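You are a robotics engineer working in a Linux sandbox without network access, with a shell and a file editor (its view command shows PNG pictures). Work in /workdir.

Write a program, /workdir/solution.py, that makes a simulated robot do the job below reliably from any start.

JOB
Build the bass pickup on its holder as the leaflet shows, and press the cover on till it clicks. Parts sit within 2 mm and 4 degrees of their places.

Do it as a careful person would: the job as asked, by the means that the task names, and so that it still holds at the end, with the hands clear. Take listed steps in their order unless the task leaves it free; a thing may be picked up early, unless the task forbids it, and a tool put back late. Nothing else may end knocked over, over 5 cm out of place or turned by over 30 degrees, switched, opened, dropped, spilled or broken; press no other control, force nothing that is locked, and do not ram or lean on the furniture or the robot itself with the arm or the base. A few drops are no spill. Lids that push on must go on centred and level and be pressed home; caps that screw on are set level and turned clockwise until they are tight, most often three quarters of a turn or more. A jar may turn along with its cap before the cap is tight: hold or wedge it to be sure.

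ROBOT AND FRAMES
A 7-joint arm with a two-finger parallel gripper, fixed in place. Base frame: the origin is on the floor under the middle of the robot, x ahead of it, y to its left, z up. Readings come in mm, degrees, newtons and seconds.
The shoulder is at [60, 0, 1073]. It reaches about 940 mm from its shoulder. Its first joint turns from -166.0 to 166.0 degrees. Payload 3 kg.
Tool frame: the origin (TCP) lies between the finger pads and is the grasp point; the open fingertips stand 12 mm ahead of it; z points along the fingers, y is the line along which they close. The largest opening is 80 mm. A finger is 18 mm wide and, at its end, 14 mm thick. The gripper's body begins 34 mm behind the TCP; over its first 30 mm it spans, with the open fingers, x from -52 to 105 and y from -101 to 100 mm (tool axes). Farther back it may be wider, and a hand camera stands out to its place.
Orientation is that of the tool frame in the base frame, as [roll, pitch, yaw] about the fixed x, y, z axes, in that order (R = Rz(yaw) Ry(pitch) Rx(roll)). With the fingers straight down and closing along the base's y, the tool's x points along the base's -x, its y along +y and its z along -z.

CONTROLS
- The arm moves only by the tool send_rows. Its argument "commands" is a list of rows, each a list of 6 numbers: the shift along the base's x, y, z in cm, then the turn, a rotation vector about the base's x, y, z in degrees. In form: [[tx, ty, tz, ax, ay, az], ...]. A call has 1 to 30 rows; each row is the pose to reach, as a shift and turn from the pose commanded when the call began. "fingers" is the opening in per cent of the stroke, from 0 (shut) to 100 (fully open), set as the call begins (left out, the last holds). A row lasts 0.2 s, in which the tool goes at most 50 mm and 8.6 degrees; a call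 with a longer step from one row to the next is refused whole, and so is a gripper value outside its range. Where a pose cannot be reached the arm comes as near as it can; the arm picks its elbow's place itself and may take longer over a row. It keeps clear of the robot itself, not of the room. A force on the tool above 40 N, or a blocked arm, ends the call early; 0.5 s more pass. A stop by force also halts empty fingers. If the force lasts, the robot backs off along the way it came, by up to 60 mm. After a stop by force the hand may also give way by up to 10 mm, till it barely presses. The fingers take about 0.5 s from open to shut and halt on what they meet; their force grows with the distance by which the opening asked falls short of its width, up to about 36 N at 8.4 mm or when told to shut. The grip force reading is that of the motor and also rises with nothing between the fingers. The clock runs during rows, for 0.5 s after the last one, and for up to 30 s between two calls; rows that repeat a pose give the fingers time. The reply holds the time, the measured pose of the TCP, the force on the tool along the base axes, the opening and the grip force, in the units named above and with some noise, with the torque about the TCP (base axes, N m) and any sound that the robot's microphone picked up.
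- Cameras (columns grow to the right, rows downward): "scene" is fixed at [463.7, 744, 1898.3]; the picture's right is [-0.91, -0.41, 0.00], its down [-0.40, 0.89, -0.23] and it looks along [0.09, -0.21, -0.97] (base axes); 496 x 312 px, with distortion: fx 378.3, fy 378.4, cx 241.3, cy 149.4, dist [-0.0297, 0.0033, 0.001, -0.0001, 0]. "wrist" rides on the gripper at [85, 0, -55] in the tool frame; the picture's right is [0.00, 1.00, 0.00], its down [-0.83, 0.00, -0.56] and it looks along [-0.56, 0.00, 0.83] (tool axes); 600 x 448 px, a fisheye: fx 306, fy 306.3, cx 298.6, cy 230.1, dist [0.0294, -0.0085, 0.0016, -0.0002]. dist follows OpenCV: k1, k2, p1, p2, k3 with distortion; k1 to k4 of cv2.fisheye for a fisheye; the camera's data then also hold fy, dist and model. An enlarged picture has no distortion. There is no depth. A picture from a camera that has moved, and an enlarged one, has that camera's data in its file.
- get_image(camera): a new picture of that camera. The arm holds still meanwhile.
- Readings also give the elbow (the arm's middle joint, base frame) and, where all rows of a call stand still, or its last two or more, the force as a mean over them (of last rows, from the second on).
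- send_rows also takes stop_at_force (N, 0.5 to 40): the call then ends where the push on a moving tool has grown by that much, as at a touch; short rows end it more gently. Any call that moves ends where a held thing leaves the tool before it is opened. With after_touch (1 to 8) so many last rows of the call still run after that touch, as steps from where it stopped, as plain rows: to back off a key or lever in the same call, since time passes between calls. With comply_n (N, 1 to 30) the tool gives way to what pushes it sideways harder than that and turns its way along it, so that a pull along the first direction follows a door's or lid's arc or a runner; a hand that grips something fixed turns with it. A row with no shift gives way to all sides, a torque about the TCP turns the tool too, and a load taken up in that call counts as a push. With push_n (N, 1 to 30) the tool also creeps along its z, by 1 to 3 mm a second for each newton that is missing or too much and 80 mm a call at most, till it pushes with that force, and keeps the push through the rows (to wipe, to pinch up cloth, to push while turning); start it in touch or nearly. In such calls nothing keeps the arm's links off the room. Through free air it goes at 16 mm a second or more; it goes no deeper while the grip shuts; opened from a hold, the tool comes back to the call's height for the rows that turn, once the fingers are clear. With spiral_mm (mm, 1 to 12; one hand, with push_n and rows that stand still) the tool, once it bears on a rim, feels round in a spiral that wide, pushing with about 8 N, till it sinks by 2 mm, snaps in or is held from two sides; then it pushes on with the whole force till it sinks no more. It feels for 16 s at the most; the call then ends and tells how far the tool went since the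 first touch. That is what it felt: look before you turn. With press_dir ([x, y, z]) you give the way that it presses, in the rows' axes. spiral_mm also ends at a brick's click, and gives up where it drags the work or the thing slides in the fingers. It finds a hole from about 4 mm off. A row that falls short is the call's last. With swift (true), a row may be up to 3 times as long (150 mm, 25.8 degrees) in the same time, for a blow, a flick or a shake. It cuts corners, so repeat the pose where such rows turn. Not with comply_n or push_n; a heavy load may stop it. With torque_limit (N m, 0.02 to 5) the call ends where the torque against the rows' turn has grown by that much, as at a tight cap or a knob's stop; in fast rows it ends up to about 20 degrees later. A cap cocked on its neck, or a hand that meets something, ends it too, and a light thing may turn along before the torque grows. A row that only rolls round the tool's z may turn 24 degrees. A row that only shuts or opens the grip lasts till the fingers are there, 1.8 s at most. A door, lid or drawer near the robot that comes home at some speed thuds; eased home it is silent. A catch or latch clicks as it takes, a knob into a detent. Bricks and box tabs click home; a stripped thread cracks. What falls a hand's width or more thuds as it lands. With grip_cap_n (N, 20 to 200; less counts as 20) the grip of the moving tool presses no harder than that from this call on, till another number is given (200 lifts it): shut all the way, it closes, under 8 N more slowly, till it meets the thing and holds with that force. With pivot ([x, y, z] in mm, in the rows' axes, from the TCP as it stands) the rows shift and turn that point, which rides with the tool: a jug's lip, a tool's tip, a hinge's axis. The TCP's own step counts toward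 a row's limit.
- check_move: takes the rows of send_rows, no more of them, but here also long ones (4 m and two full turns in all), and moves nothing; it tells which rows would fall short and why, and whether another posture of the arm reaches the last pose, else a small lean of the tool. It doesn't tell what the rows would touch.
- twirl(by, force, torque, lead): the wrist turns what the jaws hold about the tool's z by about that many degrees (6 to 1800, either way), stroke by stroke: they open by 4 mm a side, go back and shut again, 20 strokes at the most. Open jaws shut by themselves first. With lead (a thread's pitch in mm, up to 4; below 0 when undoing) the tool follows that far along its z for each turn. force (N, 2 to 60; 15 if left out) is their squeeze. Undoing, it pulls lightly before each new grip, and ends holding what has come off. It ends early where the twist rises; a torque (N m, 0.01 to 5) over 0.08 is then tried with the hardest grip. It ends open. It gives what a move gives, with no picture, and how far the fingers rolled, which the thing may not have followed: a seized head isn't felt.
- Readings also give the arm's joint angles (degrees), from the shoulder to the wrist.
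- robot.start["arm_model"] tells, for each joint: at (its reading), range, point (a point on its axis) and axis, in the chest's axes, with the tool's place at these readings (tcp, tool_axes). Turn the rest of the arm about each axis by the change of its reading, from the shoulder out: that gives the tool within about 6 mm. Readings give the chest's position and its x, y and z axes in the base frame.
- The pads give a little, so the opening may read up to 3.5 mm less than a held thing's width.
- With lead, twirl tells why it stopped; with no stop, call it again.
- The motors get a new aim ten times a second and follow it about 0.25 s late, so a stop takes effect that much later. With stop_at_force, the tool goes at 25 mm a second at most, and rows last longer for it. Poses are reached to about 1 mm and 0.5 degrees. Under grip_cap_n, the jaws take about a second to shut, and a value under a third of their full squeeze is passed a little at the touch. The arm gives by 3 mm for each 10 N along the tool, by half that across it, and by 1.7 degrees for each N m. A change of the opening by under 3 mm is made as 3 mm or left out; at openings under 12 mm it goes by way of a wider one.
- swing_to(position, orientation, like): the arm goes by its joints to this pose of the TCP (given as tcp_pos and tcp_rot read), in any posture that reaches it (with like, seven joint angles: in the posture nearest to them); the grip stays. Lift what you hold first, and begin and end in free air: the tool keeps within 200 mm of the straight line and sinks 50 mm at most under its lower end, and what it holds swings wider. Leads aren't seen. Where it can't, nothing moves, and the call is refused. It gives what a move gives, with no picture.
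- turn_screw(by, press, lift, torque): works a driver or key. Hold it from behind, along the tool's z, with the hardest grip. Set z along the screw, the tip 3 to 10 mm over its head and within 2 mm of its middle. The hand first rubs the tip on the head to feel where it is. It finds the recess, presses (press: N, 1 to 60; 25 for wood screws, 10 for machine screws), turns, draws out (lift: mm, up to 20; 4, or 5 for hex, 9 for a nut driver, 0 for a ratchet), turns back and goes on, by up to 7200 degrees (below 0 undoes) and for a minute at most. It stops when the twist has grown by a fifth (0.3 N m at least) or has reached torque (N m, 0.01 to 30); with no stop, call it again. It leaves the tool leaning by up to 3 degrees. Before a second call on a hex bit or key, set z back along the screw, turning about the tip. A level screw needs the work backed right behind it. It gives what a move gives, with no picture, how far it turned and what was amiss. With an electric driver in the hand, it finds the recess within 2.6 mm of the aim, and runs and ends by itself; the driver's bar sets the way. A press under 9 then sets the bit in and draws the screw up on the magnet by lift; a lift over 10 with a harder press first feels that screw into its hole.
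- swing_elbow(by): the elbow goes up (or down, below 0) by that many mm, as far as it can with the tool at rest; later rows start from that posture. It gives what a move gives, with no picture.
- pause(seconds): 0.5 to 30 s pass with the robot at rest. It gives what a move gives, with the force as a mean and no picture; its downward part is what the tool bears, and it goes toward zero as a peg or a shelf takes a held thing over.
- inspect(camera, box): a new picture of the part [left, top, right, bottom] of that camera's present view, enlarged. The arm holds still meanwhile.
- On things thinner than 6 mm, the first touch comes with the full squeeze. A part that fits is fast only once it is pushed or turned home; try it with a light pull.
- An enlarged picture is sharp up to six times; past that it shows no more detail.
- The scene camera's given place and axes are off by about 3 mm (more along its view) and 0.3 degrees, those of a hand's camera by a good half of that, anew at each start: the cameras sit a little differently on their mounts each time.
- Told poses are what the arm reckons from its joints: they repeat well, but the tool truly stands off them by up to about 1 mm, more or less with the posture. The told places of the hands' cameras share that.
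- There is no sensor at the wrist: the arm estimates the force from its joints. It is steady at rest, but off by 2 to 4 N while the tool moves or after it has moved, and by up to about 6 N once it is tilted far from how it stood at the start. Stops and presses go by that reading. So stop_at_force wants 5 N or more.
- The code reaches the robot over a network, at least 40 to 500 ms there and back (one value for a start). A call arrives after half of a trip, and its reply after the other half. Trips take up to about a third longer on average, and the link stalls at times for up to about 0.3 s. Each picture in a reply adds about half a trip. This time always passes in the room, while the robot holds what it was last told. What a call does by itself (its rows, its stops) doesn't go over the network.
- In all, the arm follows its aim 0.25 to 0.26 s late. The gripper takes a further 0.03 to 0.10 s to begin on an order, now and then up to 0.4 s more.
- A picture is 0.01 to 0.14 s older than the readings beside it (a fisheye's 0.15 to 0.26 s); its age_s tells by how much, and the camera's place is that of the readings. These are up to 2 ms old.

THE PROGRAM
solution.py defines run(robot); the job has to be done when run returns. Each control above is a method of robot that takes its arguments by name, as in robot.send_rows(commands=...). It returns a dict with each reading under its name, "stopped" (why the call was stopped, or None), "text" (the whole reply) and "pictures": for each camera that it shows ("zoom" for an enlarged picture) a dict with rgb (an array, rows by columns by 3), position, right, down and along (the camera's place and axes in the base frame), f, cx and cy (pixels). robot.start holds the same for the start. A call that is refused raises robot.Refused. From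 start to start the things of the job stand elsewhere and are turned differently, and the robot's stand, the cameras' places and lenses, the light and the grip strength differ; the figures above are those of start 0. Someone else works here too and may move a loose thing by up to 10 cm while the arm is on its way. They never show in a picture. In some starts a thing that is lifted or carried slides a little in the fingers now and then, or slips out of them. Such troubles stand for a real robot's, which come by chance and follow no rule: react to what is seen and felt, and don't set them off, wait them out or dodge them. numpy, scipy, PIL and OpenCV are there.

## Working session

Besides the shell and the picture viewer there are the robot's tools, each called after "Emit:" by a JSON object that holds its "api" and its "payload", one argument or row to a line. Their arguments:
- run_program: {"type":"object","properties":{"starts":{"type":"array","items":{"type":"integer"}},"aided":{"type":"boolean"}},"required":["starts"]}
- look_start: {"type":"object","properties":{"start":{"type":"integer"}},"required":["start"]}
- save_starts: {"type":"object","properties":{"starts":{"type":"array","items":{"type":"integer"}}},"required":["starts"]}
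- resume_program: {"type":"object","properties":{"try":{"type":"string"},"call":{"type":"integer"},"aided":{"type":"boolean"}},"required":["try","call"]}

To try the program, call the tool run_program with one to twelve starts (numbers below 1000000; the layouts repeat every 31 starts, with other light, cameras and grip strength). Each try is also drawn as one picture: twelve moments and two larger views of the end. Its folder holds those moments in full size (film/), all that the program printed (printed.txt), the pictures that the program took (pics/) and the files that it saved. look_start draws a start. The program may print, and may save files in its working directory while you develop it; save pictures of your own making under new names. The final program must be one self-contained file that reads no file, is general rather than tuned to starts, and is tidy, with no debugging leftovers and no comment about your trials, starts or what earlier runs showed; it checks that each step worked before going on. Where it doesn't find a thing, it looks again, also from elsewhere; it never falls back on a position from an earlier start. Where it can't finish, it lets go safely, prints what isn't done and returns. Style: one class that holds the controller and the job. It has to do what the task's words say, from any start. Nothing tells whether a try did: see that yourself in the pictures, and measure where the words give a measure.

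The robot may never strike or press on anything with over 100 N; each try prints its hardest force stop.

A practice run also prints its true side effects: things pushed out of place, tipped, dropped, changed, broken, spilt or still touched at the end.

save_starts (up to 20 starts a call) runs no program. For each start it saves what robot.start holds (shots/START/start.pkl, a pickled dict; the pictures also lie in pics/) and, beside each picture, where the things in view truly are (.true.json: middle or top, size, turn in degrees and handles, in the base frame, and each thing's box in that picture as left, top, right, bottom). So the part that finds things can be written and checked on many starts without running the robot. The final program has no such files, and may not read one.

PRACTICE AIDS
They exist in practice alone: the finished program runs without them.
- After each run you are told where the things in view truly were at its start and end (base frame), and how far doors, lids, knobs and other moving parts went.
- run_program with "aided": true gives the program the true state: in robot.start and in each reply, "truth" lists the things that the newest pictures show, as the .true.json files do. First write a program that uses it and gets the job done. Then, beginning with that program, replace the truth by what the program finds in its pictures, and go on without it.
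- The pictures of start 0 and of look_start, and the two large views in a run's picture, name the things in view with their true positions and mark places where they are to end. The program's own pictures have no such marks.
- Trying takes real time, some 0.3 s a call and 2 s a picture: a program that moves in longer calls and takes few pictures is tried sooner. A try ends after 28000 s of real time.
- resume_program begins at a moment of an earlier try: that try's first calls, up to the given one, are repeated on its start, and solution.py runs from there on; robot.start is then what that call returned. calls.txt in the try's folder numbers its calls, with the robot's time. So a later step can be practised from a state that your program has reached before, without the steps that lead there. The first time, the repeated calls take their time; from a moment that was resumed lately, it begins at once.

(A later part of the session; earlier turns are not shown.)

```bash
cd /workdir && cat src/c_vision.py src/d_arm.py
```

```text
# ---------------------------------------------------------------- vision

def make_view(rgb, T, f, centre, covers=()):
    """A pinhole picture; covers are things that hid parts of it."""
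    opponent = np.float32([[0.33, 1.1, 0.55], [0.34, -1.1, 0.55], [0.33, 0, -1.1]])
    image = cv2.GaussianBlur(np.float32(rgb) @ opponent, (0, 0), 0.7)
    return Record(rgb=rgb, image=image, T=T, f=f, centre=np.array(centre), covers=list(covers))


def camera_pose(picture):
    axes = np.transpose([picture["right"], picture["down"], picture["along"]])
    return pose(picture["position"], Rotation.from_matrix(axes).as_rotvec(degrees=True))


def project(view, points):
    local = (points - view.T[:3, 3]) @ view.T[:3, :3]
    return local[..., :2] / np.maximum(local[..., 2:], 1) * view.f + view.centre


def sample(image, pixels):
    return cv2.remap(image, np.float32(pixels), None, cv2.INTER_LINEAR, borderMode=cv2.BORDER_REPLICATE)


def inside(view, pixels, margin):
    return ((pixels > margin) & (pixels < np.array(view.rgb.shape[1::-1]) - 1 - margin)).all(-1)


def hidden(points, eye, form, shrink):
    """Which points the shape's blocks hide from the eye, all in the shape's frame."""
    rays = (eye - points + 1e-9)[:, None]
    mid = (form.middles - points[:, None]) / rays
    half = np.maximum(form.halves - shrink, 0) / abs(rays)
    enter, leave = (mid - half).max(2), (mid + half).min(2)
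    return ((enter < leave) & (leave > 0) & (enter < 1)).any(1)


def unhidden(view, points, covers=()):
    seen = inside(view, project(view, points), 4)
    for thing in [*view.covers, *covers]:
        back = inv(thing.T)
        seen[seen] = ~hidden(apply(back, points[seen]), apply(back, view.T[:3, 3]), thing.shape, -0.5)
    return seen


def edges_facing(form, T, eye):
    """Places and directions of the edge points that the shape at T shows to the eye."""
    eye, edges = apply(inv(T), eye), [form.edges]
    for x, y, bottom, top, radius in form.rods:
        front = unit((eye - (x, y, 0)) * (1, 1, 0))
        for side in np.outer(SIDES, np.cross(UP, front) * radius):
            edges.append(line(side + (x, y, bottom), side + (x, y, top), front, front, 1.2))
    places, along, normal, other = np.hsplit(np.vstack(edges), 4)
    rays = unit(eye - places)
    facing = np.sort([(normal * rays).sum(1), (other * rays).sum(1)], 0)
    blunt = abs((normal * other).sum(1) - 0.8) < 0.15
    shown = np.where(blunt, facing[0] * facing[1] < 0, facing[1] > 0.08)
    shown &= (abs((along * rays).sum(1)) < 0.97) & ~hidden(places + rays * 0.3, eye, form, 0.35)
    return apply(T, places[shown]), along[shown] @ T[:3, :3].T


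def outline(form, T, view, covers=()):
    places, along = edges_facing(form, T, view.T[:3, 3])
    seen = unhidden(view, places, covers)
    return places[seen], along[seen]


def edges_near(view, places, along, reach):
    """For each edge point: the direction across it, offsets of picture edges, their strength, px/mm."""
    pixels = project(view, places)
    tangent = unit(project(view, places + along * 0.1) - pixels)
    across = unit(np.cross(along, places - view.T[:3, 3]))
    normal = tangent[:, ::-1] * (1, -1)
    scale = ((project(view, places + across * 0.1) - pixels) * normal).sum(1) * 10
    normal, scale = normal * np.sign(scale)[:, None], abs(scale)
    span = max(reach * np.median(scale), 2)
    step = max(0.5, span / 12)
    steps = np.arange(-np.ceil(span / step) - 2, np.ceil(span / step) + 3) * step
    taps = np.arange(-2, 3) * np.clip(np.median(scale) * 0.3, 0.7, 2)
    probes = pixels[:, None] + normal[:, None] * steps[:, None]
    profile = np.mean([sample(view.image, probes + tangent[:, None] * tap) for tap in taps], 0)
    slope = norm(profile[:, 2:] - profile[:, :-2], axis=2) / (2 * step)
    before, peak, after = slope[:, :-2], slope[:, 1:-1], slope[:, 2:]
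    shift = np.clip(0.5 * (before - after) / np.minimum(before - 2 * peak + after, -1e-6), -0.5, 0.5)
    strength = np.where((peak >= before) & (peak > after), peak ** 2 / (peak ** 2 + 9), 0)
    return across, (steps[2:-2] + step * shift) / scale[:, None], strength, scale


def fit(form, T, views, reaches, spread, covers=(), expected=None, frame=np.eye(4)):
    """Fits the shape's edges to the views. Returns the pose and the share of edges that agree.

    reaches: how far from the edges each round searches; spread: how far the pose may
    lie from the expected one, as shifts and turns along the frame's axes.
    """
    expected = T if expected is None else expected
    axes = np.kron(np.eye(2), frame[:3, :3]) / spread
    stiffness = axes @ axes.T
    for reach in reaches:
        found = []
        for view in views:
            places, along = outline(form, T, view, covers)
            if len(places) > 5:
                across, offsets, strength, scale = edges_near(view, places, along, reach)
                levers = np.c_[across, np.radians(np.cross(places - T[:3, 3], across))]
                found.append((levers, offsets, strength, scale))
        if not found:
            return T, 0.0
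        step, pull = np.zeros(6), stiffness @ step_between(T, expected)
        for softness in (0.6, 0.45, 0.3, 0.25):
            matrix, vector, agreement = stiffness, pull, []
            for levers, offsets, strength, scale in found:
                width = np.maximum(reach * softness, 0.6 / scale)
                weights = strength / (1 + ((offsets - (levers @ step)[:, None]) / width[:, None]) ** 2) ** 2
                best = np.arange(len(weights)), weights.argmax(1)
                agreement.append(weights[best])
                weighted = levers.T * (0.1 * weights[best] / width ** 2)
                matrix, vector = matrix + weighted @ levers, vector + weighted @ offsets[best]
            step = np.linalg.solve(matrix, vector)
        T = nudged(T, step)
    return T, float(np.concatenate(agreement).mean())


def bird_view(views, frame, half_x, half_y, grain):
    """Joins views from one place, the widest first, into one that looks straight down on frame."""
    xs, ys = np.arange(-half_x, half_x, grain), np.arange(half_y, -half_y, -grain)
    ground = apply(frame, np.dstack([*np.meshgrid(xs, ys), np.zeros((len(ys), len(xs)))]))
    picture = None
    for view in views:
        pixels = project(view, ground)
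        tile = sample(np.float32(view.rgb), pixels)
        border = np.minimum(pixels, np.array(view.rgb.shape[1::-1]) - 1 - pixels).min(2)
        if picture is None:
            picture = tile
        elif (border > 0).any():
            gain = np.median(((picture[..., 2] + 1) / (tile[..., 2] + 1))[border > 0])
            blend = np.float32(np.clip(border / 12, 0, 1))[..., None]
            picture += blend * (tile * gain - picture)
    eye = apply(inv(frame), views[0].T[:3, 3])
    centre = (eye[0] + half_x) / grain, (half_y - eye[1]) / grain
    return make_view(picture, frame @ pose(eye, (180, 0, 0)), eye[2] / grain, centre, views[0].covers)


def edge_field(view, blur):
    """Edge density, whatever the contrast, as cosine and sine of twice the edges' angle."""
    dx, dy = (cv2.Sobel(view.image, -1, *order, scale=1 / 8) for order in ((1, 0), (0, 1)))
    xx, yy, xy = (dx * dx).sum(2), (dy * dy).sum(2), (dx * dy).sum(2)
    level = cv2.GaussianBlur(xx + yy, (0, 0), 2) + 6
    field = np.dstack([yy - xx, -2 * xy]) / level[..., None]
    return cv2.GaussianBlur(field, (0, 0), blur) * blur / 2


def propose(form, stance, view, grain, turns, count):
    """Where in a bird view the shape, posed as stance over the bench, matches best."""
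    height = view.T[2, 3] - BENCH
    stride = grain * view.f / height
    field = edge_field(view, 0.8 * stride)
    rows, columns = (np.array(field.shape[:2]) / stride).astype(int)
    places, along = edges_facing(form, stance, UP * 1e4)
    places, along = (a[::max(1, len(a) // 80)] for a in (places, along))
    pad = int(norm(places[:, :2], axis=1).max() / grain) + 2
    grid = np.dstack(np.meshgrid(np.arange(-pad, columns + pad), np.arange(-pad, rows + pad))) * stride
    levels, bins = np.round(places[:, 2] / 2) * 2, np.radians(np.arange(16) * 22.5)
    layers = {}
    for z in set(levels):
        pixels = view.centre + (grid - view.centre) * height / (height - z)
        layer = cv2.remap(field, np.float32(pixels), None, cv2.INTER_LINEAR)
        layers[z] = [np.clip(layer @ np.float32([np.cos(a), np.sin(a)]), -0.2, 0.6) for a in bins]
    best, best_turn = np.full((rows, columns), -1e3, np.float32), np.zeros((rows, columns))
    for turn in turns:
        to_picture = view.T[:3, :2].T @ pose(turn=UP * turn)[:3, :3]
        shifts = np.round(places[:, :2] @ to_picture[:, :2].T / grain).astype(int) + pad
        kinds = np.round(heading(to_picture @ along.T) / 11.25).astype(int) % 16
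        score = np.zeros_like(best)
        for (u, v), kind, z in zip(shifts, kinds, levels):
            score += layers[z][kind][v:v + rows, u:u + columns]
        best_turn[score > best] = turn
        best = np.maximum(best, score)
    found = []
    for _ in range(count):
        v, u = np.unravel_index(best.argmax(), best.shape)
        place = apply(view.T, np.r_[(np.array([u, v]) * stride - view.centre) / view.f, 1] * height)
        found.append((pose(place, UP * best_turn[v, u]) @ stance, best[v, u] / len(places)))
        cv2.circle(best, (int(u), int(v)), max(4, pad // 4), -1e3, -1)
    return found


def match(form, poses, view, blur):
    """How well the edges of a flat shape match the view at each of many poses."""
    field, scores = edge_field(view, blur), []
    for some in np.array_split(np.float32(poses), len(poses) // 2000 + 1):
        turned = some[:, :3, :3].transpose(0, 2, 1)
        places = form.edges[:, :3] @ turned + some[:, None, :3, 3]
        pixels = project(view, places)
        x, y = unit(project(view, places + form.edges[:, 3:6] @ turned) - pixels).transpose(2, 0, 1)
        c, s = sample(field, pixels).transpose(2, 0, 1)
        agreement = np.clip(c * (x * x - y * y) + s * 2 * x * y, -0.2, 0.6)
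        scores.append((agreement * inside(view, pixels, 2)).mean(1))
    return np.concatenate(scores)


def tones(view):
    """Maps from 0 to 1 of how much greyer and how much darker than the bench each pixel is."""
    colour = np.log(cv2.GaussianBlur(np.float32(view.rgb), (0, 0), 1.2) + 8)
    bright = colour[::4, ::4][colour[::4, ::4].mean(2) > np.median(colour[::4, ::4].mean(2))]
    colour -= np.median(bright, 0)
    grey = np.clip((colour[..., 2] - colour[..., 0]) / 0.14, 0, 1)
    return grey, np.clip((-colour.mean(2) - 0.4) / 0.3, 0, 1)


def contrast(form, T, view, tone):
    """How much more of the tone lies just within the shape's outline than round it."""
    places, along = edges_facing(form, T, T[:3, 3] + UP * 1e4)
    out = unit(np.cross(UP, along))
    out *= np.sign(((places - middle(form, T)) * out).sum(1))[:, None]
    within, around = sample(tone, project(view, np.array([places - 2.5 * out, places + 6 * out])))
    return within.mean() - around.mean()


# ---------------------------------------------------------------- room and arm

def thing(form, T, **more):
    return Record(shape=form, T=T, **more)


def distance(points, body):
    """Signed distance of each point from the body's blocks."""
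    beyond = abs(apply(inv(body.T), points)[..., None, :] - body.shape.middles) - body.shape.halves
    return (norm(np.maximum(beyond, 0), axis=-1) + np.minimum(beyond.max(-1), 0)).min(-1)


def gap(body, others, enough=12.0):
    """The least distance of the body from the others, told up to enough."""
    least = enough
    for other in others:
        if norm(body.T[:3, 3] - other.T[:3, 3]) > norm(body.shape.size) + norm(other.shape.size) + enough:
            continue
        for a, b in ((body, other), (other, body)):
            points = apply(a.T, a.shape.edges[:, :3])
            near = (abs(apply(inv(b.T), points)) < b.shape.size + enough).all(1)
            if near.any():
                least = min(least, distance(points[near], b).min())
    return least


def lowest(body):
    return apply(body.T, body.shape.edges[:, :3])[:, 2].min()


def arm_model(start):
    """Joint axes, and balls (link, centre, radius) that enclose the arm, at the model's own posture."""
    told, chest = start["arm_model"], np.array(start["chest position"])
    points, axes = chest + told["point"], unit(np.array(told["axis"]))
    tool = pose(chest + told["tcp"])
    tool[:3, :3] = Rotation.from_matrix(np.transpose(told["tool_axes"])).as_matrix()
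    shoulder, elbow, wrist, flange = points[[1, 3, 4, 6]]
    out = unit(flange - wrist - axes[6] * ((flange - wrist) @ axes[6]))
    balls = [(2, shoulder + axes[2] * d, 58) for d in (130, 175, 220)]
    balls += [(2, elbow + axes[3] * d, 55) for d in (-58, -20, 20, 58)]
    balls += [(2, (elbow + shoulder + axes[2] * 240) / 2 - axes[3] * 30, 55),
              (3, (elbow + wrist - axes[4] * 310) / 2 + axes[3] * 30, 55)]
    balls += [(4, wrist - axes[4] * back + axes[5] * aside, radius) for back, aside, radius in (
        (300, 0, 57), (260, 0, 56), (220, 10, 53), (185, 45, 43), (150, 70, 35), (115, 78, 35),
        (80, 82, 37), (45, 82, 42), (0, 80, 50), (0, 35, 52), (0, -5, 52))]
    balls += [(5, wrist + out * ahead + axes[6] * down, 47)
              for ahead, down in ((44, 0), (88, -35), (88, 5), (88, 45))]
    balls += [(6, apply(tool, np.array([0, y, -128])), 46) for y in (-40, 0, 40)]
    links, centres, radii = map(np.array, zip(*balls))
    return Record(at=np.array(told["at"]), limits=np.array(told["range"]), points=points, axes=axes,
                  tool=tool, links=links, centres=np.c_[centres, np.ones(len(balls))], radii=radii)


def link_frames(arm, postures):
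    """For each posture, how each of the seven links has moved from the model's posture."""
    T, frames = np.eye(4), []
    for angles, point, axis in zip((np.atleast_2d(postures) - arm.at).T, arm.points, arm.axes):
        joint = np.tile(np.eye(4), (len(angles), 1, 1))
        joint[:, :3, :3] = Rotation.from_rotvec(np.outer(angles, axis), degrees=True).as_matrix()
        joint[:, :3, 3] = point - joint[:, :3, :3] @ point
        T = T @ joint
        frames.append(T)
    return np.stack(frames, 1)


def tool_poses(arm, postures):
    return link_frames(arm, postures)[:, 6] @ arm.tool


def arm_gap(arm, postures, bodies, enough=50):
    """For each posture, the arm's least distance from the bench and the bodies, told up to enough."""
    centres = np.einsum("nkij,kj->nki", link_frames(arm, postures)[:, arm.links, :3], arm.centres)
    distances = centres[..., 2] - BENCH
    for body in bodies:
        near = norm(centres - body.T[:3, 3], axis=2) < norm(body.shape.size) + arm.radii + enough
        distances[near] = np.minimum(distances[near], distance(centres[near], body))
    return np.minimum((distances - arm.radii).min(1), enough)


def follow(arm, postures, goals, keep_swivel=False):
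    """The postures in which the arm comes from the given ones to the tool poses, and which hold."""
    postures, goals = np.array(postures, float), np.asarray(goals)
    for _ in range(20):
        frames = link_frames(arm, postures)
        tools = frames[:, 6] @ arm.tool
        turns = Rotation.from_matrix(goals[:, :3, :3] @ tools[:, :3, :3].transpose(0, 2, 1)).as_rotvec()
        errors = np.c_[(goals - tools)[:, :3, 3] / 300, turns]
        if abs(errors).max() < 1e-4:
            break
        axes = np.einsum("nkij,kj->nki", frames[..., :3, :3], arm.axes)
        points = np.einsum("nkij,kj->nki", frames[..., :3, :3], arm.points) + frames[..., :3, 3]
        effects = np.concatenate([np.cross(axes, tools[:, None, :3, 3] - points) / 300, axes], 2)
        effects[:, 2] *= not keep_swivel
        damping = np.eye(6) * (1e-4 + 0.05 * (errors ** 2).sum(1))[:, None, None]
        pulls = np.linalg.solve(effects.transpose(0, 2, 1) @ effects + damping, errors[..., None])
        steps = (effects @ pulls)[..., 0]
        postures += np.degrees(steps / np.maximum(1, 2 * abs(steps).max(1, keepdims=True)))
        postures[:, 3] = np.maximum(postures[:, 3], 30)
    if keep_swivel:
        centre = arm.limits[6].mean()
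        postures[:, 6] = (postures[:, 6] - centre + 180) % 360 - 180 + centre
    free = (postures > arm.limits[:, 0] + LIMIT_MARGIN) & (postures < arm.limits[:, 1] - LIMIT_MARGIN)
    return postures, free.all(1) & (norm(errors, axis=1) < 1e-3) & (postures[:, 3] > STRAIGHTEST_ELBOW)


def postures_for(arm, goals, swivel):
    """Elbow-up postures for the tool poses with the third joint at swivel, and which of them hold."""
    postures = np.add([0, 30, 0, 85, 0, 70, 0], np.outer(swivel, [-0.45, 0, 1, 0, -0.3, 0, 0]))
    postures[:, 0] += heading((goals[:, :3, 3] - arm.points[0]).T)
    postures[:, 6] = heading((goals[:, :3, :1] * tool_poses(arm, postures)[:, :3, :2]).sum(1).T)
    return follow(arm, postures, goals, keep_swivel=True)


STRAIGHTEST_ELBOW = 40
LIMIT_MARGIN = np.array([6, 6, 6, 6, 8, 6, 14])
SWIVELS = np.array([0, -20, 20, -40, 40, -55, 55, -68, 68, -78, 78, -87, 87])
DOWN = pose(turn=(180, 0, 0))
```

```bash
cd /workdir && cat src/e_parts.py
```

```text
# ---------------------------------------------------------------- parts: finding, gripping, seating

def grip(width, offsets, tip, top, frame=np.eye(4), firm=True):
    """A way to hold a part: the pads close along frame's y, and overlap it from tip to top.

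    A grip that is not firm serves only to bring the part to a better place.
    """
    return Record(width=width, offsets=offsets, tip=tip, top=top, frame=frame, firm=firm)


def spins(step, flip=False):
    turns = [pose(turn=UP * angle) for angle in range(0, 360, step)]
    return turns + [pose(UP * flip, AHEAD * 180) @ T for T in turns if flip]


QUARTER = pose(turn=UP * 90)
MAGNET_ON_EDGE = pose((0, 3, 6.25), AHEAD * 90)
POLE_LYING = pose((-9.5, 0, 4.76), LEFT * 90)

# base: what the part is set on; seats: its places there; entry: how far over its seat it first
# touches; drop: how far over its seat it is let go; alike: turns that leave it the same; pitch: the
# tool's best pitch; lean: how aslant it may be set down; back: the height of the face to press on;
# searches: stance, grain, turn step and count of matches; least: the match that a search needs.
KINDS = {
    PLATE.name: Record(
        base=HOLDER, seats=[(0, 0, 22)], entry=8, drop=0, alike=spins(180), pitch=10, lean=3, back=2,
        grips=[grip(16.9, (-21.8, 21.8), 2.6, 6.1)]
        + [grip(3, (0,), 7, 15, pose(AHEAD * 39) @ turn, firm=False) for turn in spins(45)],
        searches=[(pose(UP * 10), 1.5, 4, 3)], least=0.27),
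    MAGNET.name: Record(
        base=PLATE, seats=[(0, 0, 2)], entry=4.5, drop=0, alike=spins(180, 6), pitch=20, lean=55, back=6,
        grips=[grip(12.5, (0, -4, 4), 0.8, 6), grip(12.5, (-14, 14, -23, 23, -29, 29), 0.8, 6, firm=False),
               grip(64, (0, -4, 4), 0.8, 6, QUARTER, firm=False),
               grip(64, (0, -4, 4), 2, 12.5, inv(MAGNET_ON_EDGE) @ QUARTER, firm=False)],
        searches=[(pose(UP * 8), 1.2, 5, 20), (raised(MAGNET_ON_EDGE, 2), 1.2, 5, 20)], least=0.14),
    COIL.name: Record(
        base=PLATE, seats=[(0, 0, 8)], entry=8.5, drop=0, alike=spins(180, 13.8), pitch=20, lean=3, back=13.8,
        grips=[grip(25, (0, -12, 12, -24, 24), 0.8, 13.8)],
        searches=[(pose(), 1.2, 4, 4)], least=0.28),
    POLE.name: Record(
        base=COIL, seats=[(x, 0, 0) for x in POLE_PLACES], entry=14, drop=4, alike=spins(15, 19.05),
        pitch=28, lean=13, back=None,
        grips=[grip(9.5, (0, -3, 3, 5, -5), 10.8, 18.4), grip(9.5, (0, -6, 6, -9, 9), 0.8, 6, inv(POLE_LYING), firm=False)],
        searches=[(pose(), 0.7, 180, 60), (POLE_LYING, 1, 12, 150)], least=0.1),
    COVER.name: Record(
        base=COIL, seats=[(0, 0, -6)], entry=20.5, drop=0, alike=spins(180), pitch=10, lean=3, back=23.4,
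        grips=[grip(30.8, (0, -12, 12, -24, 24), 9, 22.8)],
        searches=[(pose(), 1.2, 4, 4)], least=0.4),
}
PAD = np.array([(x, 0, z) for x in np.linspace(-8.8, 8.8, 12) for z in np.linspace(-6, 12, 12)])
PITCHES = (-28, -20, -10, 0, 10, 20, 28, 36, 44, 50, 56)


def grasp_pose(way, offset, pitch):
    """The tool's pose in the part's frame."""
    lean = DOWN @ pose(turn=LEFT * pitch)
    pad = apply(lean, PAD)
    lift = way.tip - pad[:, 2].min()
    return way.frame @ pose((offset - pad[pad[:, 2] + lift < way.top, 0].mean(), 0, lift)) @ lean


def hand(T, opening, stroke=0):
    return [thing(fingers_shape(round(opening * 2) / 2, stroke), T), thing(PALM, T), thing(CAMERA, T)]


def room_for(bodies, others):
    """The least distance of the bodies from the others and from the bench."""
    return min(min(gap(body, others), lowest(body) - BENCH) for body in bodies)


def grounded(form, T, place=(0, 0, 0)):
    """T shifted so that the shape rests on the bench with its middle over the place."""
    return pose(UP * (BENCH - lowest(thing(form, T))) + (place - middle(form, T)) * (1, 1, 0)) @ T


def set_down_pose(form, pick):
    """How the grasp best sets the part on the bench: upright if it can, else as it lay. With a cost."""
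    options = [(100, grounded(form, squared(pick.T)))]
    for pitch in range(-32, 65, 2):
        T = DOWN @ pose(turn=LEFT * pitch) @ inv(pick.grasp)
        if lean_of(T) < KINDS[form.name].lean:
            T = grounded(form, T)
            fall = max(0, 0.5 - room_for(hand(T @ pick.grasp, pick.way.width), []))
            if (flaw := lean_of(T) + 6 * fall) < KINDS[form.name].lean:
                options.append((flaw + 0.4 * max(0, pitch - 44), raised(T, fall)))
    return min(options, key=lambda option: option[0])


def lean_of(T):
    return min(tilt(T), 180 - tilt(T))


def spun(T, along):
    """A round part's pose, turned about its axis: lying, with its y level; standing, with its x along."""
    return T @ pose(turn=UP * heading((UP if lean_of(T) > 45 else along) @ T[:3, :3]))


def slid(T, eye, rise):
    """T moved along the line of sight from the eye, so that it comes higher by rise."""
    ray = eye - T[:3, 3]
    return pose(ray * rise / ray[2]) @ T


def settled(part, others):
    """The lowest pose along the line of sight at which the part is clear of the others."""
    for height in (0, 3, 6, 9, 14, 17, 22, 24, 30, 38, 44):
        T = slid(part.T, part.eye, BENCH + height - lowest(part))
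        if gap(thing(part.shape, T), others) > -1.6:
            return T
    return part.T


def find_parts(view, wanted, known, decoys):
    """The best matches in a bird view for the wanted shapes, clear of the known things."""
    grey, dark = tones(view)
    found = []
    for form in (PLATE, COVER, COIL, MAGNET, POLE):
        count, kind, candidates = sum(one is form for one in wanted), KINDS[form.name], []
        if not count:
            continue
        parts = found + [other for other in known if other.shape.name in KINDS and form is POLE]
        tone = grey * dark if form is MAGNET else grey * (1 - dark)
        for other in parts if form is POLE else ():
            corners = project(view, apply(other.T, other.shape.edges[:, :3]))
            cv2.fillConvexPoly(tone, cv2.convexHull(np.int32(corners)), 0)
        for stance, grain, step, tries in kind.searches:
            for T, score in propose(form, stance, view, grain, range(0, 180, step), tries):
                if form is MAGNET or form is POLE:
                    score *= contrast(form, T, view, tone) + 0.2
                score *= 0.5 ** sum(norm((place - middle(form, T))[:2]) < 13 for place in decoys)
                if score > kind.least and unhidden(view, middle(form, T)[None])[0]:
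                    candidates.append(thing(form, T, score=score, eye=view.T[:3, 3]))
        for part in sorted(candidates, key=lambda part: -part.score):
            apart = [norm((middle(form, part.T) - middle(other.shape, other.T))[:2]) for other in parts]
            if count and min(apart, default=99) > 9:
                part.T = fit(form, part.T, [view], (2, 1.2), (3, 3, 0.5, 0.3, 0.3, 3))[0]
                found.append(part)
                parts.append(part)
                count -= 1
    found.sort(key=lambda part: -part.shape.size[2] * (part.shape is not PLATE))
    for k, part in enumerate(found):
        part.T = settled(part, known + found[:k])
    return found


def bare_bench(view, parts):
    """A map of where a bird view shows nothing but the bench and the given parts."""
    clutter = np.uint8(np.maximum(*tones(view)) > 0.8)
    for part in parts:
        hull = cv2.convexHull(np.int32(project(view, apply(part.T, part.shape.edges[:, :3]))))
        cv2.fillConvexPoly(clutter, hull, 0)
        cv2.polylines(clutter, [hull], True, 0, 24)
    clutter = cv2.morphologyEx(clutter, cv2.MORPH_OPEN, np.ones((7, 7)))
    return np.float32(1 - cv2.dilate(clutter, np.ones((25, 25))))


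def best_fit(form, starts, views, spread, covers=(), frame=np.eye(4)):
    """Fits the shape from each start, then tries round the best for a fit on the wrong edges."""
    def attempt(T, expected, reaches):
        T, score = fit(form, T, views, reaches, spread, covers, expected, frame)
        step = np.kron(np.eye(2), frame[:3, :3].T) @ step_between(expected, T) / spread
        return Record(T=T, score=score, merit=score - 0.004 * step @ step, expected=expected)

    best = max((attempt(T, T, (3, 2, 1.2, 0.8, 0.5)) for T in starts), key=lambda result: result.merit)
    ahead = unit((best.T - views[-1].T)[:3, 3] * (1, 1, 0))
    shifts = [pose(ahead * a + UP * b) for a, b in product(np.arange(-3, 4) * 1.3, np.arange(-2, 3) * 1.6)]
    return max((attempt(shift @ best.T, best.expected, (1.2, 0.8, 0.5)) for shift in shifts),
               key=lambda result: result.merit)


def likelier(plain, odd):
    """The plain fit, unless the odd one is clearly better."""
    return odd if odd.score > plain.score + 0.05 else plain


def squared(T):
    """T turned the least way so that one of its axes is upright."""
    axis = abs(T[2, :3]).argmax()
    turn = Rotation.align_vectors([UP], [T[:3, axis] * np.sign(T[2, axis])])[0]
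    return nudged(T, np.r_[0, 0, 0, turn.as_rotvec(degrees=True)])


def guesses(part, view):
    """The part's supposed pose, and the poses near it in which its shape matches the view."""
    form, centre = part.shape, middle(part.shape, part.T)
    bird, poses = bird_view([view], pose((*centre[:2], BENCH)), 110, 110, 0.5), [part.T]
    for stance, grain, step, _ in KINDS[form.name].searches:
        stance = raised(stance, lowest(part) - BENCH - lowest(thing(form, stance)))
        found = [T for T, _ in propose(form, stance, bird, grain, range(0, 180, step), 30)]
        poses += [T for T in found if norm((middle(form, T) - centre)[:2]) < 12 + form.size[0] / 2][:2]
    return poses


def fit_resting(part, views, covers=(), rough=False):
    """Fits a part that lies level or leans; rough also tries other stances, places and heights."""
    form, starts = part.shape, [squared(part.T)]
    if rough:
        levels = [thing(form, squared(T)) for T in guesses(part, views[-1])]
        eyes = [part.eye] + [views[-1].T[:3, 3]] * len(levels)
        heights = np.r_[BENCH:max(BENCH + 26, lowest(part) + 8):4]
        starts += [slid(one.T, eye, height - lowest(one)) for one, eye in zip(levels, eyes) for height in heights]
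    plain = best_fit(form, starts, views, (3, 3, 2.5, 0.3, 0.3, 5), covers)
    turns = [(0, 0, 0), (18, 0, 0), (-18, 0, 0), (0, 9, 0), (0, -9, 0)] @ levelled(part.T)[:3, :3].T
    leaning = [nudged(T, np.r_[0, 0, 0, turn]) for T in starts[1:8:2] + [plain.T] for turn in turns]
    return likelier(plain, best_fit(form, [part.T] + leaning, views, (3, 3, 3, 6, 6, 5), covers))


def fit_held(part, tool, view):
    """Fits a part between the pads, where it was last known to be or where it may have slid."""
    moved = [tool @ nudged(part.in_hand, np.array([x, 0, z, 0, turn, 0]))
             for x, z, turn in product((0, -4, 4), (0, 4), (0, -7, 7))]
    return likelier(best_fit(part.shape, moved[:1], [view], (0.7, 0.5, 0.7, 0.4, 0.6, 0.4), frame=tool),
                    best_fit(part.shape, moved, [view], (3, 0.5, 3, 0.6, 4, 0.6), frame=tool))
```

```bash
cd /workdir && sed -n 1,330p src/f_job.py
```

```text
# ---------------------------------------------------------------- the job

ORDER = [PLATE, MAGNET, COIL, POLE, POLE, POLE, POLE, COVER]
HOVER = 55
SEEN = 0.33
VIEWPOINTS = [(0, 0), (-110, 0), (110, 0), (0, 90), (0, -90)]
PULLS = [apply(turn, AHEAD * length) for turn in spins(24) for length in (25, 55, 90, 130)]


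class PickupBuilder:
    """Drives the arm and builds the pickup.

    InterruptedError stands for a mishap that another try can mend, RuntimeError for one that ends the job.
    """

    def __init__(self, robot):
        self.robot, self.arm = robot, arm_model(robot.start)
        self.held = self.bare = None
        self.note(robot.start)
        self.aim = self.tool
        self.lens = robot.start["pictures"]["wrist"]
        self.camera = inv(self.tool) @ camera_pose(self.lens)
        self.fixtures, self.built, self.loose, self.decoys = [], [], [], []
        self.viewpoints = cycle(VIEWPOINTS)

    # -------------------------------------------------------- moving

    def note(self, reply, aim=None, touching=False):
        """Takes in the readings after a call, and checks that the arm arrived and still holds its part."""
        self.tool = pose(reply["tcp_pos"], Rotation.from_euler("xyz", reply["tcp_rot"], True).as_rotvec(True))
        self.joints, self.opening, self.reply = np.array(reply["joint angles"]), reply["grip_width"], reply
        if aim is not None:
            self.aim = self.tool if reply["stopped"] else aim
        if self.held and self.opening < max(0.5, self.held.pick.way.width - 4.5):
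            self.held = None
            raise InterruptedError("the part slipped out of the fingers")
        if aim is not None and reply["stopped"] and not touching:
            raise InterruptedError(f"the arm was stopped: {reply['stopped']}")

    def send(self, steps, opening=None, **options):
        """Runs rows, given in mm and degrees from the present aim."""
        steps = np.array(steps, float)
        if opening is not None:
            options["fingers"] = float(np.clip(opening / 0.8, 0, 100))
        reply = self.robot.send_rows(commands=(steps / (10, 10, 10, 1, 1, 1)).tolist(), **options)
        self.note(reply, nudged(self.aim, steps[-1]), "stop_at_force" in options)

    def move(self, goal, pace=16, rest=0, **options):
        step = step_between(self.aim, goal)
        count = int(np.clip(np.ceil(max(norm(step[:3]) / pace, norm(step[3:]) / 6)), 1, 30 - rest))
        self.send(np.outer(np.minimum(np.arange(1, count + rest + 1) / count, 1), step), **options)

    def feel(self, goal, force=7, pace=2):
        """Moves slowly till the tool meets something. Returns how far over the goal it ended."""
        self.move(goal, pace, stop_at_force=force)
        return self.tool[2, 3] - goal[2, 3]

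    def line_up(self, goal):
        """Brings the held part's ends over those of the goal pose.

        Small steps are lost to the joints' friction, so each correction starts with a lift.
        """
        ends = np.outer(SIDES, AHEAD * self.held.shape.size[0])
        self.move(goal @ inv(self.held.in_hand), rest=3)
        for _ in range(6):
            miss = apply(goal, ends) - apply(self.tool @ self.held.in_hand, ends)
            if norm(miss[:, :2], axis=1).max() < 0.3:
                break
            step = 0.6 * step_between(self.tool, goal @ inv(self.held.in_hand))
            self.send([step + (0, 0, 3, 0, 0, 0)] + [step] * 4)

    def set_fingers(self, opening):
        if abs(opening - self.opening) > 1:
            self.send(np.zeros((2, 6)), opening)

    def swing(self, posture, T=None):
        T = tool_poses(self.arm, posture)[0] if T is None else T
        turn = Rotation.from_matrix(T[:3, :3]).as_euler("xyz", degrees=True)
        try:
            reply = self.robot.swing_to(position=T[:3, 3].tolist(), orientation=turn.tolist(), like=posture.tolist())
        except self.robot.Refused as refusal:
            if abs(posture - self.joints).max() < 20:
                raise InterruptedError(f"a swing was refused: {refusal}") from refusal
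            self.swing((self.joints + posture) / 2)
            self.swing(posture, T)
        else:
            self.note(reply, T)

    def things(self, but=None):
        return [other for other in self.fixtures + self.built + self.loose if other is not but]

    def arm_room(self, postures):
        return arm_gap(self.arm, postures, self.things())

    def bodies_at(self, T):
        carried = [thing(self.held.shape, T @ self.held.in_hand)] if self.held else []
        return hand(T, self.opening) + carried

    def route(self, goal):
        """Postures by which the arm swings to the goal posture without touching anything."""
        ends, others = np.array([self.joints, goal]), self.things()
        shifts = [(0, 25), (0, 60), (0, 120), (60, 120), (0, 220), (120, 220), (200, 350)]
        between = np.repeat(np.linspace(*ends, 5), len(shifts), 0)
        lifted = [pose(unit((self.arm.points[0] - T[:3, 3]) * (1, 1, 0)) * back + UP * rise) @ T
                  for T, (back, rise) in zip(tool_poses(self.arm, between), cycle(shifts))]
        vias, reached = follow(self.arm, between, lifted, keep_swivel=True)
        nodes = np.vstack([ends, vias[reached]])
        arm_margin = min(20, self.arm_room(ends).min() - 2)
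        hand_margin = min(8, *(room_for(self.bodies_at(T), others) - 1 for T in tool_poses(self.arm, ends)))

        def is_clear(a, b):
            postures = np.linspace(nodes[a], nodes[b], int(abs(nodes[a] - nodes[b]) @ (4, 4, 2, 3, 2, 2, 1) / 10) + 3)
            return self.arm_room(postures).min() > arm_margin and all(
                room_for(self.bodies_at(T), others) > hand_margin for T in tool_poses(self.arm, postures))

        queue, done = [(0, [0])], set()
        while queue:
            cost, path = heappop(queue)
            if path[-1] in done or len(path) > 1 and not is_clear(*path[-2:]):
                continue
            if path[-1] == 1:
                return nodes[path[1:]]
            done.add(path[-1])
            for k, node in enumerate(nodes):
                left = norm(node - nodes[path[-1]]) + norm(node - goal) - norm(nodes[path[-1]] - goal)
                heappush(queue, (cost + left + 15, path + [k]))
        raise InterruptedError("there is no clear way for the arm")

    def travel(self, posture, T):
        """Swings to the tool pose, and once more if the elbow fell short where room is scarce."""
        for via in self.route(posture)[:-1]:
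            self.swing(via)
        self.swing(posture, T)
        planned, actual = self.arm_room([posture, self.joints])
        if actual < min(planned - 3, 25):
            self.swing(posture, T)

    def travel_beside(self, posture, T):
        """Swings to one side of the tool pose, from where the hand does not hide what lies below."""
        goals = [T @ pose(LEFT * 28 * side) for side in (*SIDES, 0)]
        postures, reached = follow(self.arm, [posture] * 3, goals, keep_swivel=True)
        rooms = np.minimum(self.arm_room(postures), 30)
        rooms += [30 * (room_for(self.bodies_at(goal), self.things()) > 5) for goal in goals]
        best = np.where(reached, rooms - (0, 0, 12), -np.inf).argmax() if reached.any() else 2
        self.travel(postures[best], goals[best])

    def reach(self, goals, rise):
        """For each tool pose, the best posture for coming down on it from rise above, and its cost."""
        goals, swivels = np.repeat(goals, len(SWIVELS), 0), np.tile(SWIVELS, len(goals))
        above, usable = postures_for(self.arm, raised(goals, rise), swivels)
        room = self.arm_room(above)
        usable &= room > 3
        if rise and usable.any():
            below, reached = follow(self.arm, above[usable], goals[usable])
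            room[usable] = np.minimum(room[usable], self.arm_room(below)) - 1e3 * ~reached
        costs = 25 / np.clip(room, 1, 50) + 0.004 * abs(swivels) + 0.002 * abs(above - self.joints).sum(1)
        costs = np.where(usable & (room > 3), costs, np.inf).reshape(-1, len(SWIVELS))
        return above.reshape(len(costs), -1, 7)[np.arange(len(costs)), costs.argmin(1)], costs.min(1)

    def reachable(self, options, rise):
        """The options whose tool pose the arm can take, each with its posture, the cheapest first."""
        postures, costs = self.reach(np.array([option.tool for option in options]), rise) if options else ([], [])
        for option, posture, cost in zip(options, postures, costs):
            option.posture, option.cost = posture, option.cost + cost
        return sorted((option for option in options if option.cost < np.inf), key=lambda option: option.cost)

    # -------------------------------------------------------- seeing

    def zoom(self, box):
        self.note(self.robot.pause(seconds=0.5))
        picture = self.robot.inspect(camera="wrist", box=[int(v) for v in box])["pictures"]["zoom"]
        return make_view(picture["rgb"], self.tool @ self.camera, picture["f"], (picture["cx"], picture["cy"]),
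                         hand(self.tool, self.opening)[:2] + self.fixtures[2:])

    def look(self, points, margin=6):
        """An enlarged wrist picture that holds the points."""
        local = apply(inv(self.tool @ self.camera), points)
        angles = np.arctan2(norm(local[:, :2], axis=1), local[:, 2])[:, None]
        radii = self.lens["f"] * angles * (1 + self.lens["dist"][0] * angles ** 2)
        pixels = (self.lens["cx"], self.lens["cy"]) + radii * unit(local[:, :2])
        size = np.array(self.lens["rgb"].shape[1::-1])
        low, high = np.clip([pixels.min(0), pixels.max(0)], 0, size)
        half = np.clip((high - low).max() / 2 + margin, 50, 170)
        centre = np.clip((low + high) / 2, half, size - half)
        return self.zoom([*(centre - half), *(centre + half)])

    def look_at(self, *things, margin=12):
        return self.look(np.vstack([apply(one.T, one.shape.edges[:, :3]) for one in things]), margin)

    def calibrate(self):
        """Finds how the wrist camera truly sits, from where it sees the open finger pads."""
        pads, views = pads_shape(self.opening), []
        for side in SIDES:
            views.append(self.look(apply(self.tool, np.array([[0, side * (self.opening / 2 + 4), 3]]))))
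            views[-1].covers = []
        ray = unit(self.camera[:3, 3])
        starts = [self.tool @ pose(np.cross(ray, LEFT) * a + LEFT * b + ray * c)
                  for a, b, c in product((-2, 0, 2), (-2.5, 0, 2.5), (-2, 2))]
        T, score = max((fit(pads, T, views, (3, 2, 1.5, 1, 0.6), (3, 3, 3, 0.2, 0.2, 0.2), expected=self.tool)
                        for T in starts), key=lambda result: result[1])
        if score > 0.45:
            self.camera = inv(T) @ self.tool @ self.camera
        return score > 0.45

    def overlook(self, eye, headings):
        """Brings the camera to eye, or as near as it can, looking down with the fingers out of view."""
        inward = unit((self.arm.points[0] - eye) * (1, 1, 0))
        for retreat, rise in ((0, 0), (50, 0), (100, 30), (150, 80), (220, 150)):
            tools = [pose(eye + inward * retreat + UP * rise, UP * angle) @ DOWN @ pose(turn=LEFT * 20)
                     @ pose(-self.camera[:3, 3]) for angle in headings]
            options = [Record(tool=T, cost=0) for T in tools if room_for(self.bodies_at(T), self.things()) > 10]
            for option in self.reachable(options, 0):
                return self.travel(option.posture, option.tool)
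        raise InterruptedError("the camera cannot be brought over the bench")

    def find_fixtures(self):
        picture = self.robot.start["pictures"]["scene"]
        scene = make_view(picture["rgb"], camera_pose(picture), picture["f"], (picture["cx"], picture["cy"]))
        eye, along = scene.T[:3, 3], scene.T[:3, 2]
        centre = eye + along * (BENCH - eye[2]) / along[2]
        self.move(raised(self.aim, max(0, BENCH + 410 - self.aim[2, 3])), pace=40, opening=80)
        calibrated = False
        for shift in ((0, 0), (-150, 0), (0, 150), (0, -150), (150, 0)):
            self.overlook(centre + (*shift, 490), range(0, 360, 15))
            calibrated = calibrated or self.calibrate()
            view = self.zoom((110, 0, 490, 330))
            bird = bird_view([view], pose((*view.T[:2, 3], BENCH)), 450, 450, 1.4)
            found = [propose(form, pose(), bird, 2.5, range(0, 360, 3), 1)[0] for form in (HOLDER, BOARD)]
            holder, board = (thing(form, fit(form, T, [view], (6, 4, 3, 2), (8, 8, 0.5, 0.1, 0.1, 3))[0])
                             for form, (T, _) in zip((HOLDER, BOARD), found))
            shifts = np.array([pose((x, y, 0)) @ LEAN for x in range(-168, 169, 8) for y in range(100, 240, 5)])
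            poses = np.concatenate([holder.T @ pose(turn=UP * (side + turn)) @ shifts
                                    for side in (0, 180) for turn in range(-10, 11, 2)])
            scores = match(LEAFLET, poses, view, 3) + match(LEAFLET, poses, scene, 2)
            if calibrated and found[0][1] > 0.38 and found[1][1] > 0.3 and scores.max() > 0.45:
                T = fit(LEAFLET, poses[scores.argmax()], [view], (8, 6, 4, 3), (8, 8, 0.5, 0.1, 0.1, 2))[0]
                self.fixtures = [holder, board, thing(LEAFLET, T)]
                self.decoys = [apply(holder.T, LEFT * side * 47) for side in SIDES]
                return
        raise RuntimeError("the holder, the parts board and the leaflet were not all found")

    def work_area(self):
        """A frame on the bench amid the parts, with its x along the bench, away from the parts board."""
        holder, board = self.fixtures[0].T, self.fixtures[1].T
        turn = heading(holder[:3, 0]) + 180 * (apply(inv(holder), board[:3, 3])[0] > 0)
        return pose((*holder[:2, 3], BENCH), UP * turn) @ pose(AHEAD * 30)

    def survey(self):
        """Finds the loose parts and the bare bench anew, from the next viewpoint."""
        area = self.work_area()
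        headings = [heading(area[:3, 0]) + side * 90 + k for side in SIDES for k in (-15, 0, 15)]
        self.set_fingers(80)
        self.overlook(apply(area, np.r_[next(self.viewpoints), 450]), headings)
        views = [self.look(apply(area, np.array([(x + s * half, t * 150, 0) for s in SIDES for t in SIDES])), 0)
                 for x, half in ((0, 330), (-190, 120), (0, 120), (190, 120))]
        bird = bird_view(views, area, 330, 180, 0.5)
        for fixture in self.fixtures[bool(self.built):2]:
            fixture.T = fit(fixture.shape, fixture.T, [bird], (4, 2, 1.2), (4, 4, 0.3, 0.1, 0.1, 2))[0]
        decoys = self.decoys + [part.T[:3, 3] for part in self.built]
        self.loose = find_parts(bird, ORDER[len(self.built):], self.fixtures + self.built, decoys)
        self.bare = Record(view=bird, mask=bare_bench(bird, self.loose))

    def is_bare(self, body):
        """Whether the last survey saw plain bench under the body."""
        points = apply(body.T, body.shape.edges[:, :3]) * (1, 1, 0) + UP * BENCH
        pixels = project(self.bare.view, points[None])
        return inside(self.bare.view, pixels, 30).all() and sample(self.bare.mask, pixels).min() > 0.5

    def locate(self, part, views, rough=False):
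        """Fits a resting part to the views, and checks that it is there."""
        result = fit_resting(part, views, self.built, rough)
        if result.score < SEEN:
            self.decoys.append(middle(part.shape, part.T))
            raise InterruptedError(f"the {part.shape.name} is not where it was")
        part.T, part.eye = result.T, views[-1].T[:3, 3]

    def sight(self, base, seat, earlier=()):
        """Looks at the held part and its seat, and fits both the part and its base. Returns the view."""
        part = self.held
        view = self.look_at(self.bodies_at(self.tool)[-1], thing(part.shape, base.T @ seat), margin=25)
        held = fit_held(part, self.tool, view)
        if held.score > SEEN:
            part.in_hand = inv(self.tool) @ held.T
        view.covers.append(self.bodies_at(self.tool)[-1])
        above = self.built[self.built_index(base) + 1:]
        below = best_fit(base.shape, [base.T], [*earlier, view], (1.5, 1.5, 1, 0.3, 0.3, 1), above)
        if below.score > SEEN:
            base.T = below.T
        return view

    def built_index(self, base):
        return next((k for k, part in enumerate(self.built) if part is base), -1)

    # -------------------------------------------------------- planning

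    def base_of(self, part):
        return next(other for other in self.fixtures + self.built if other.shape is KINDS[part.shape.name].base)

    def seats(self, part):
        """The free places for the part, both ways round."""
        places = [self.base_of(part).T @ pose(seat) for seat in KINDS[part.shape.name].seats]
        taken = [other.T for other in self.built if other.shape is part.shape]
        return [T @ turn for T in places for turn in spins(180)
                if all(norm((T - other)[:2, 3]) > 9 for other in taken)]

    def picks(self, part, others, firm):
        """The grasps that the hand and the arm can take, the best first."""
        kind, options = KINDS[part.shape.name], []
        lying = spun(part.T, self.fixtures[0].T[:3, 0]) if part.shape is POLE else part.T
        for turn, way in product(kind.alike, kind.grips):
            T = lying @ turn
            frame = T @ way.frame
            if tilt(frame) > 45 or firm > way.firm or part.shape is POLE and abs(frame[2, 1]) > 0.15:
                continue
            for offset, pitch in product(way.offsets, PITCHES):
                grasp = grasp_pose(way, offset, pitch)
                cost = 0.03 * (abs(offset) + abs(pitch - kind.pitch)) + 0.02 * tilt(frame)
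                options.append(Record(T=T, grasp=grasp, way=way, tool=T @ grasp, cost=cost, opening=None))
        options = self.reachable(options, HOVER - 15)
        queue = [(pick.cost, k) for k, pick in enumerate(options)]
        while queue:
            pick = options[(k := heappop(queue)[1])]
            if pick.opening:
                yield pick
                continue
            for stroke in (10, 5):
                room = room_for(hand(raised(pick.tool, 2.5), pick.way.width + stroke, stroke), others)
                if room > (2 if stroke == 10 else 0.5):
                    pick.opening = pick.way.width + stroke
                    pick.cost += 3 / min(room, 3) - stroke / 10
```

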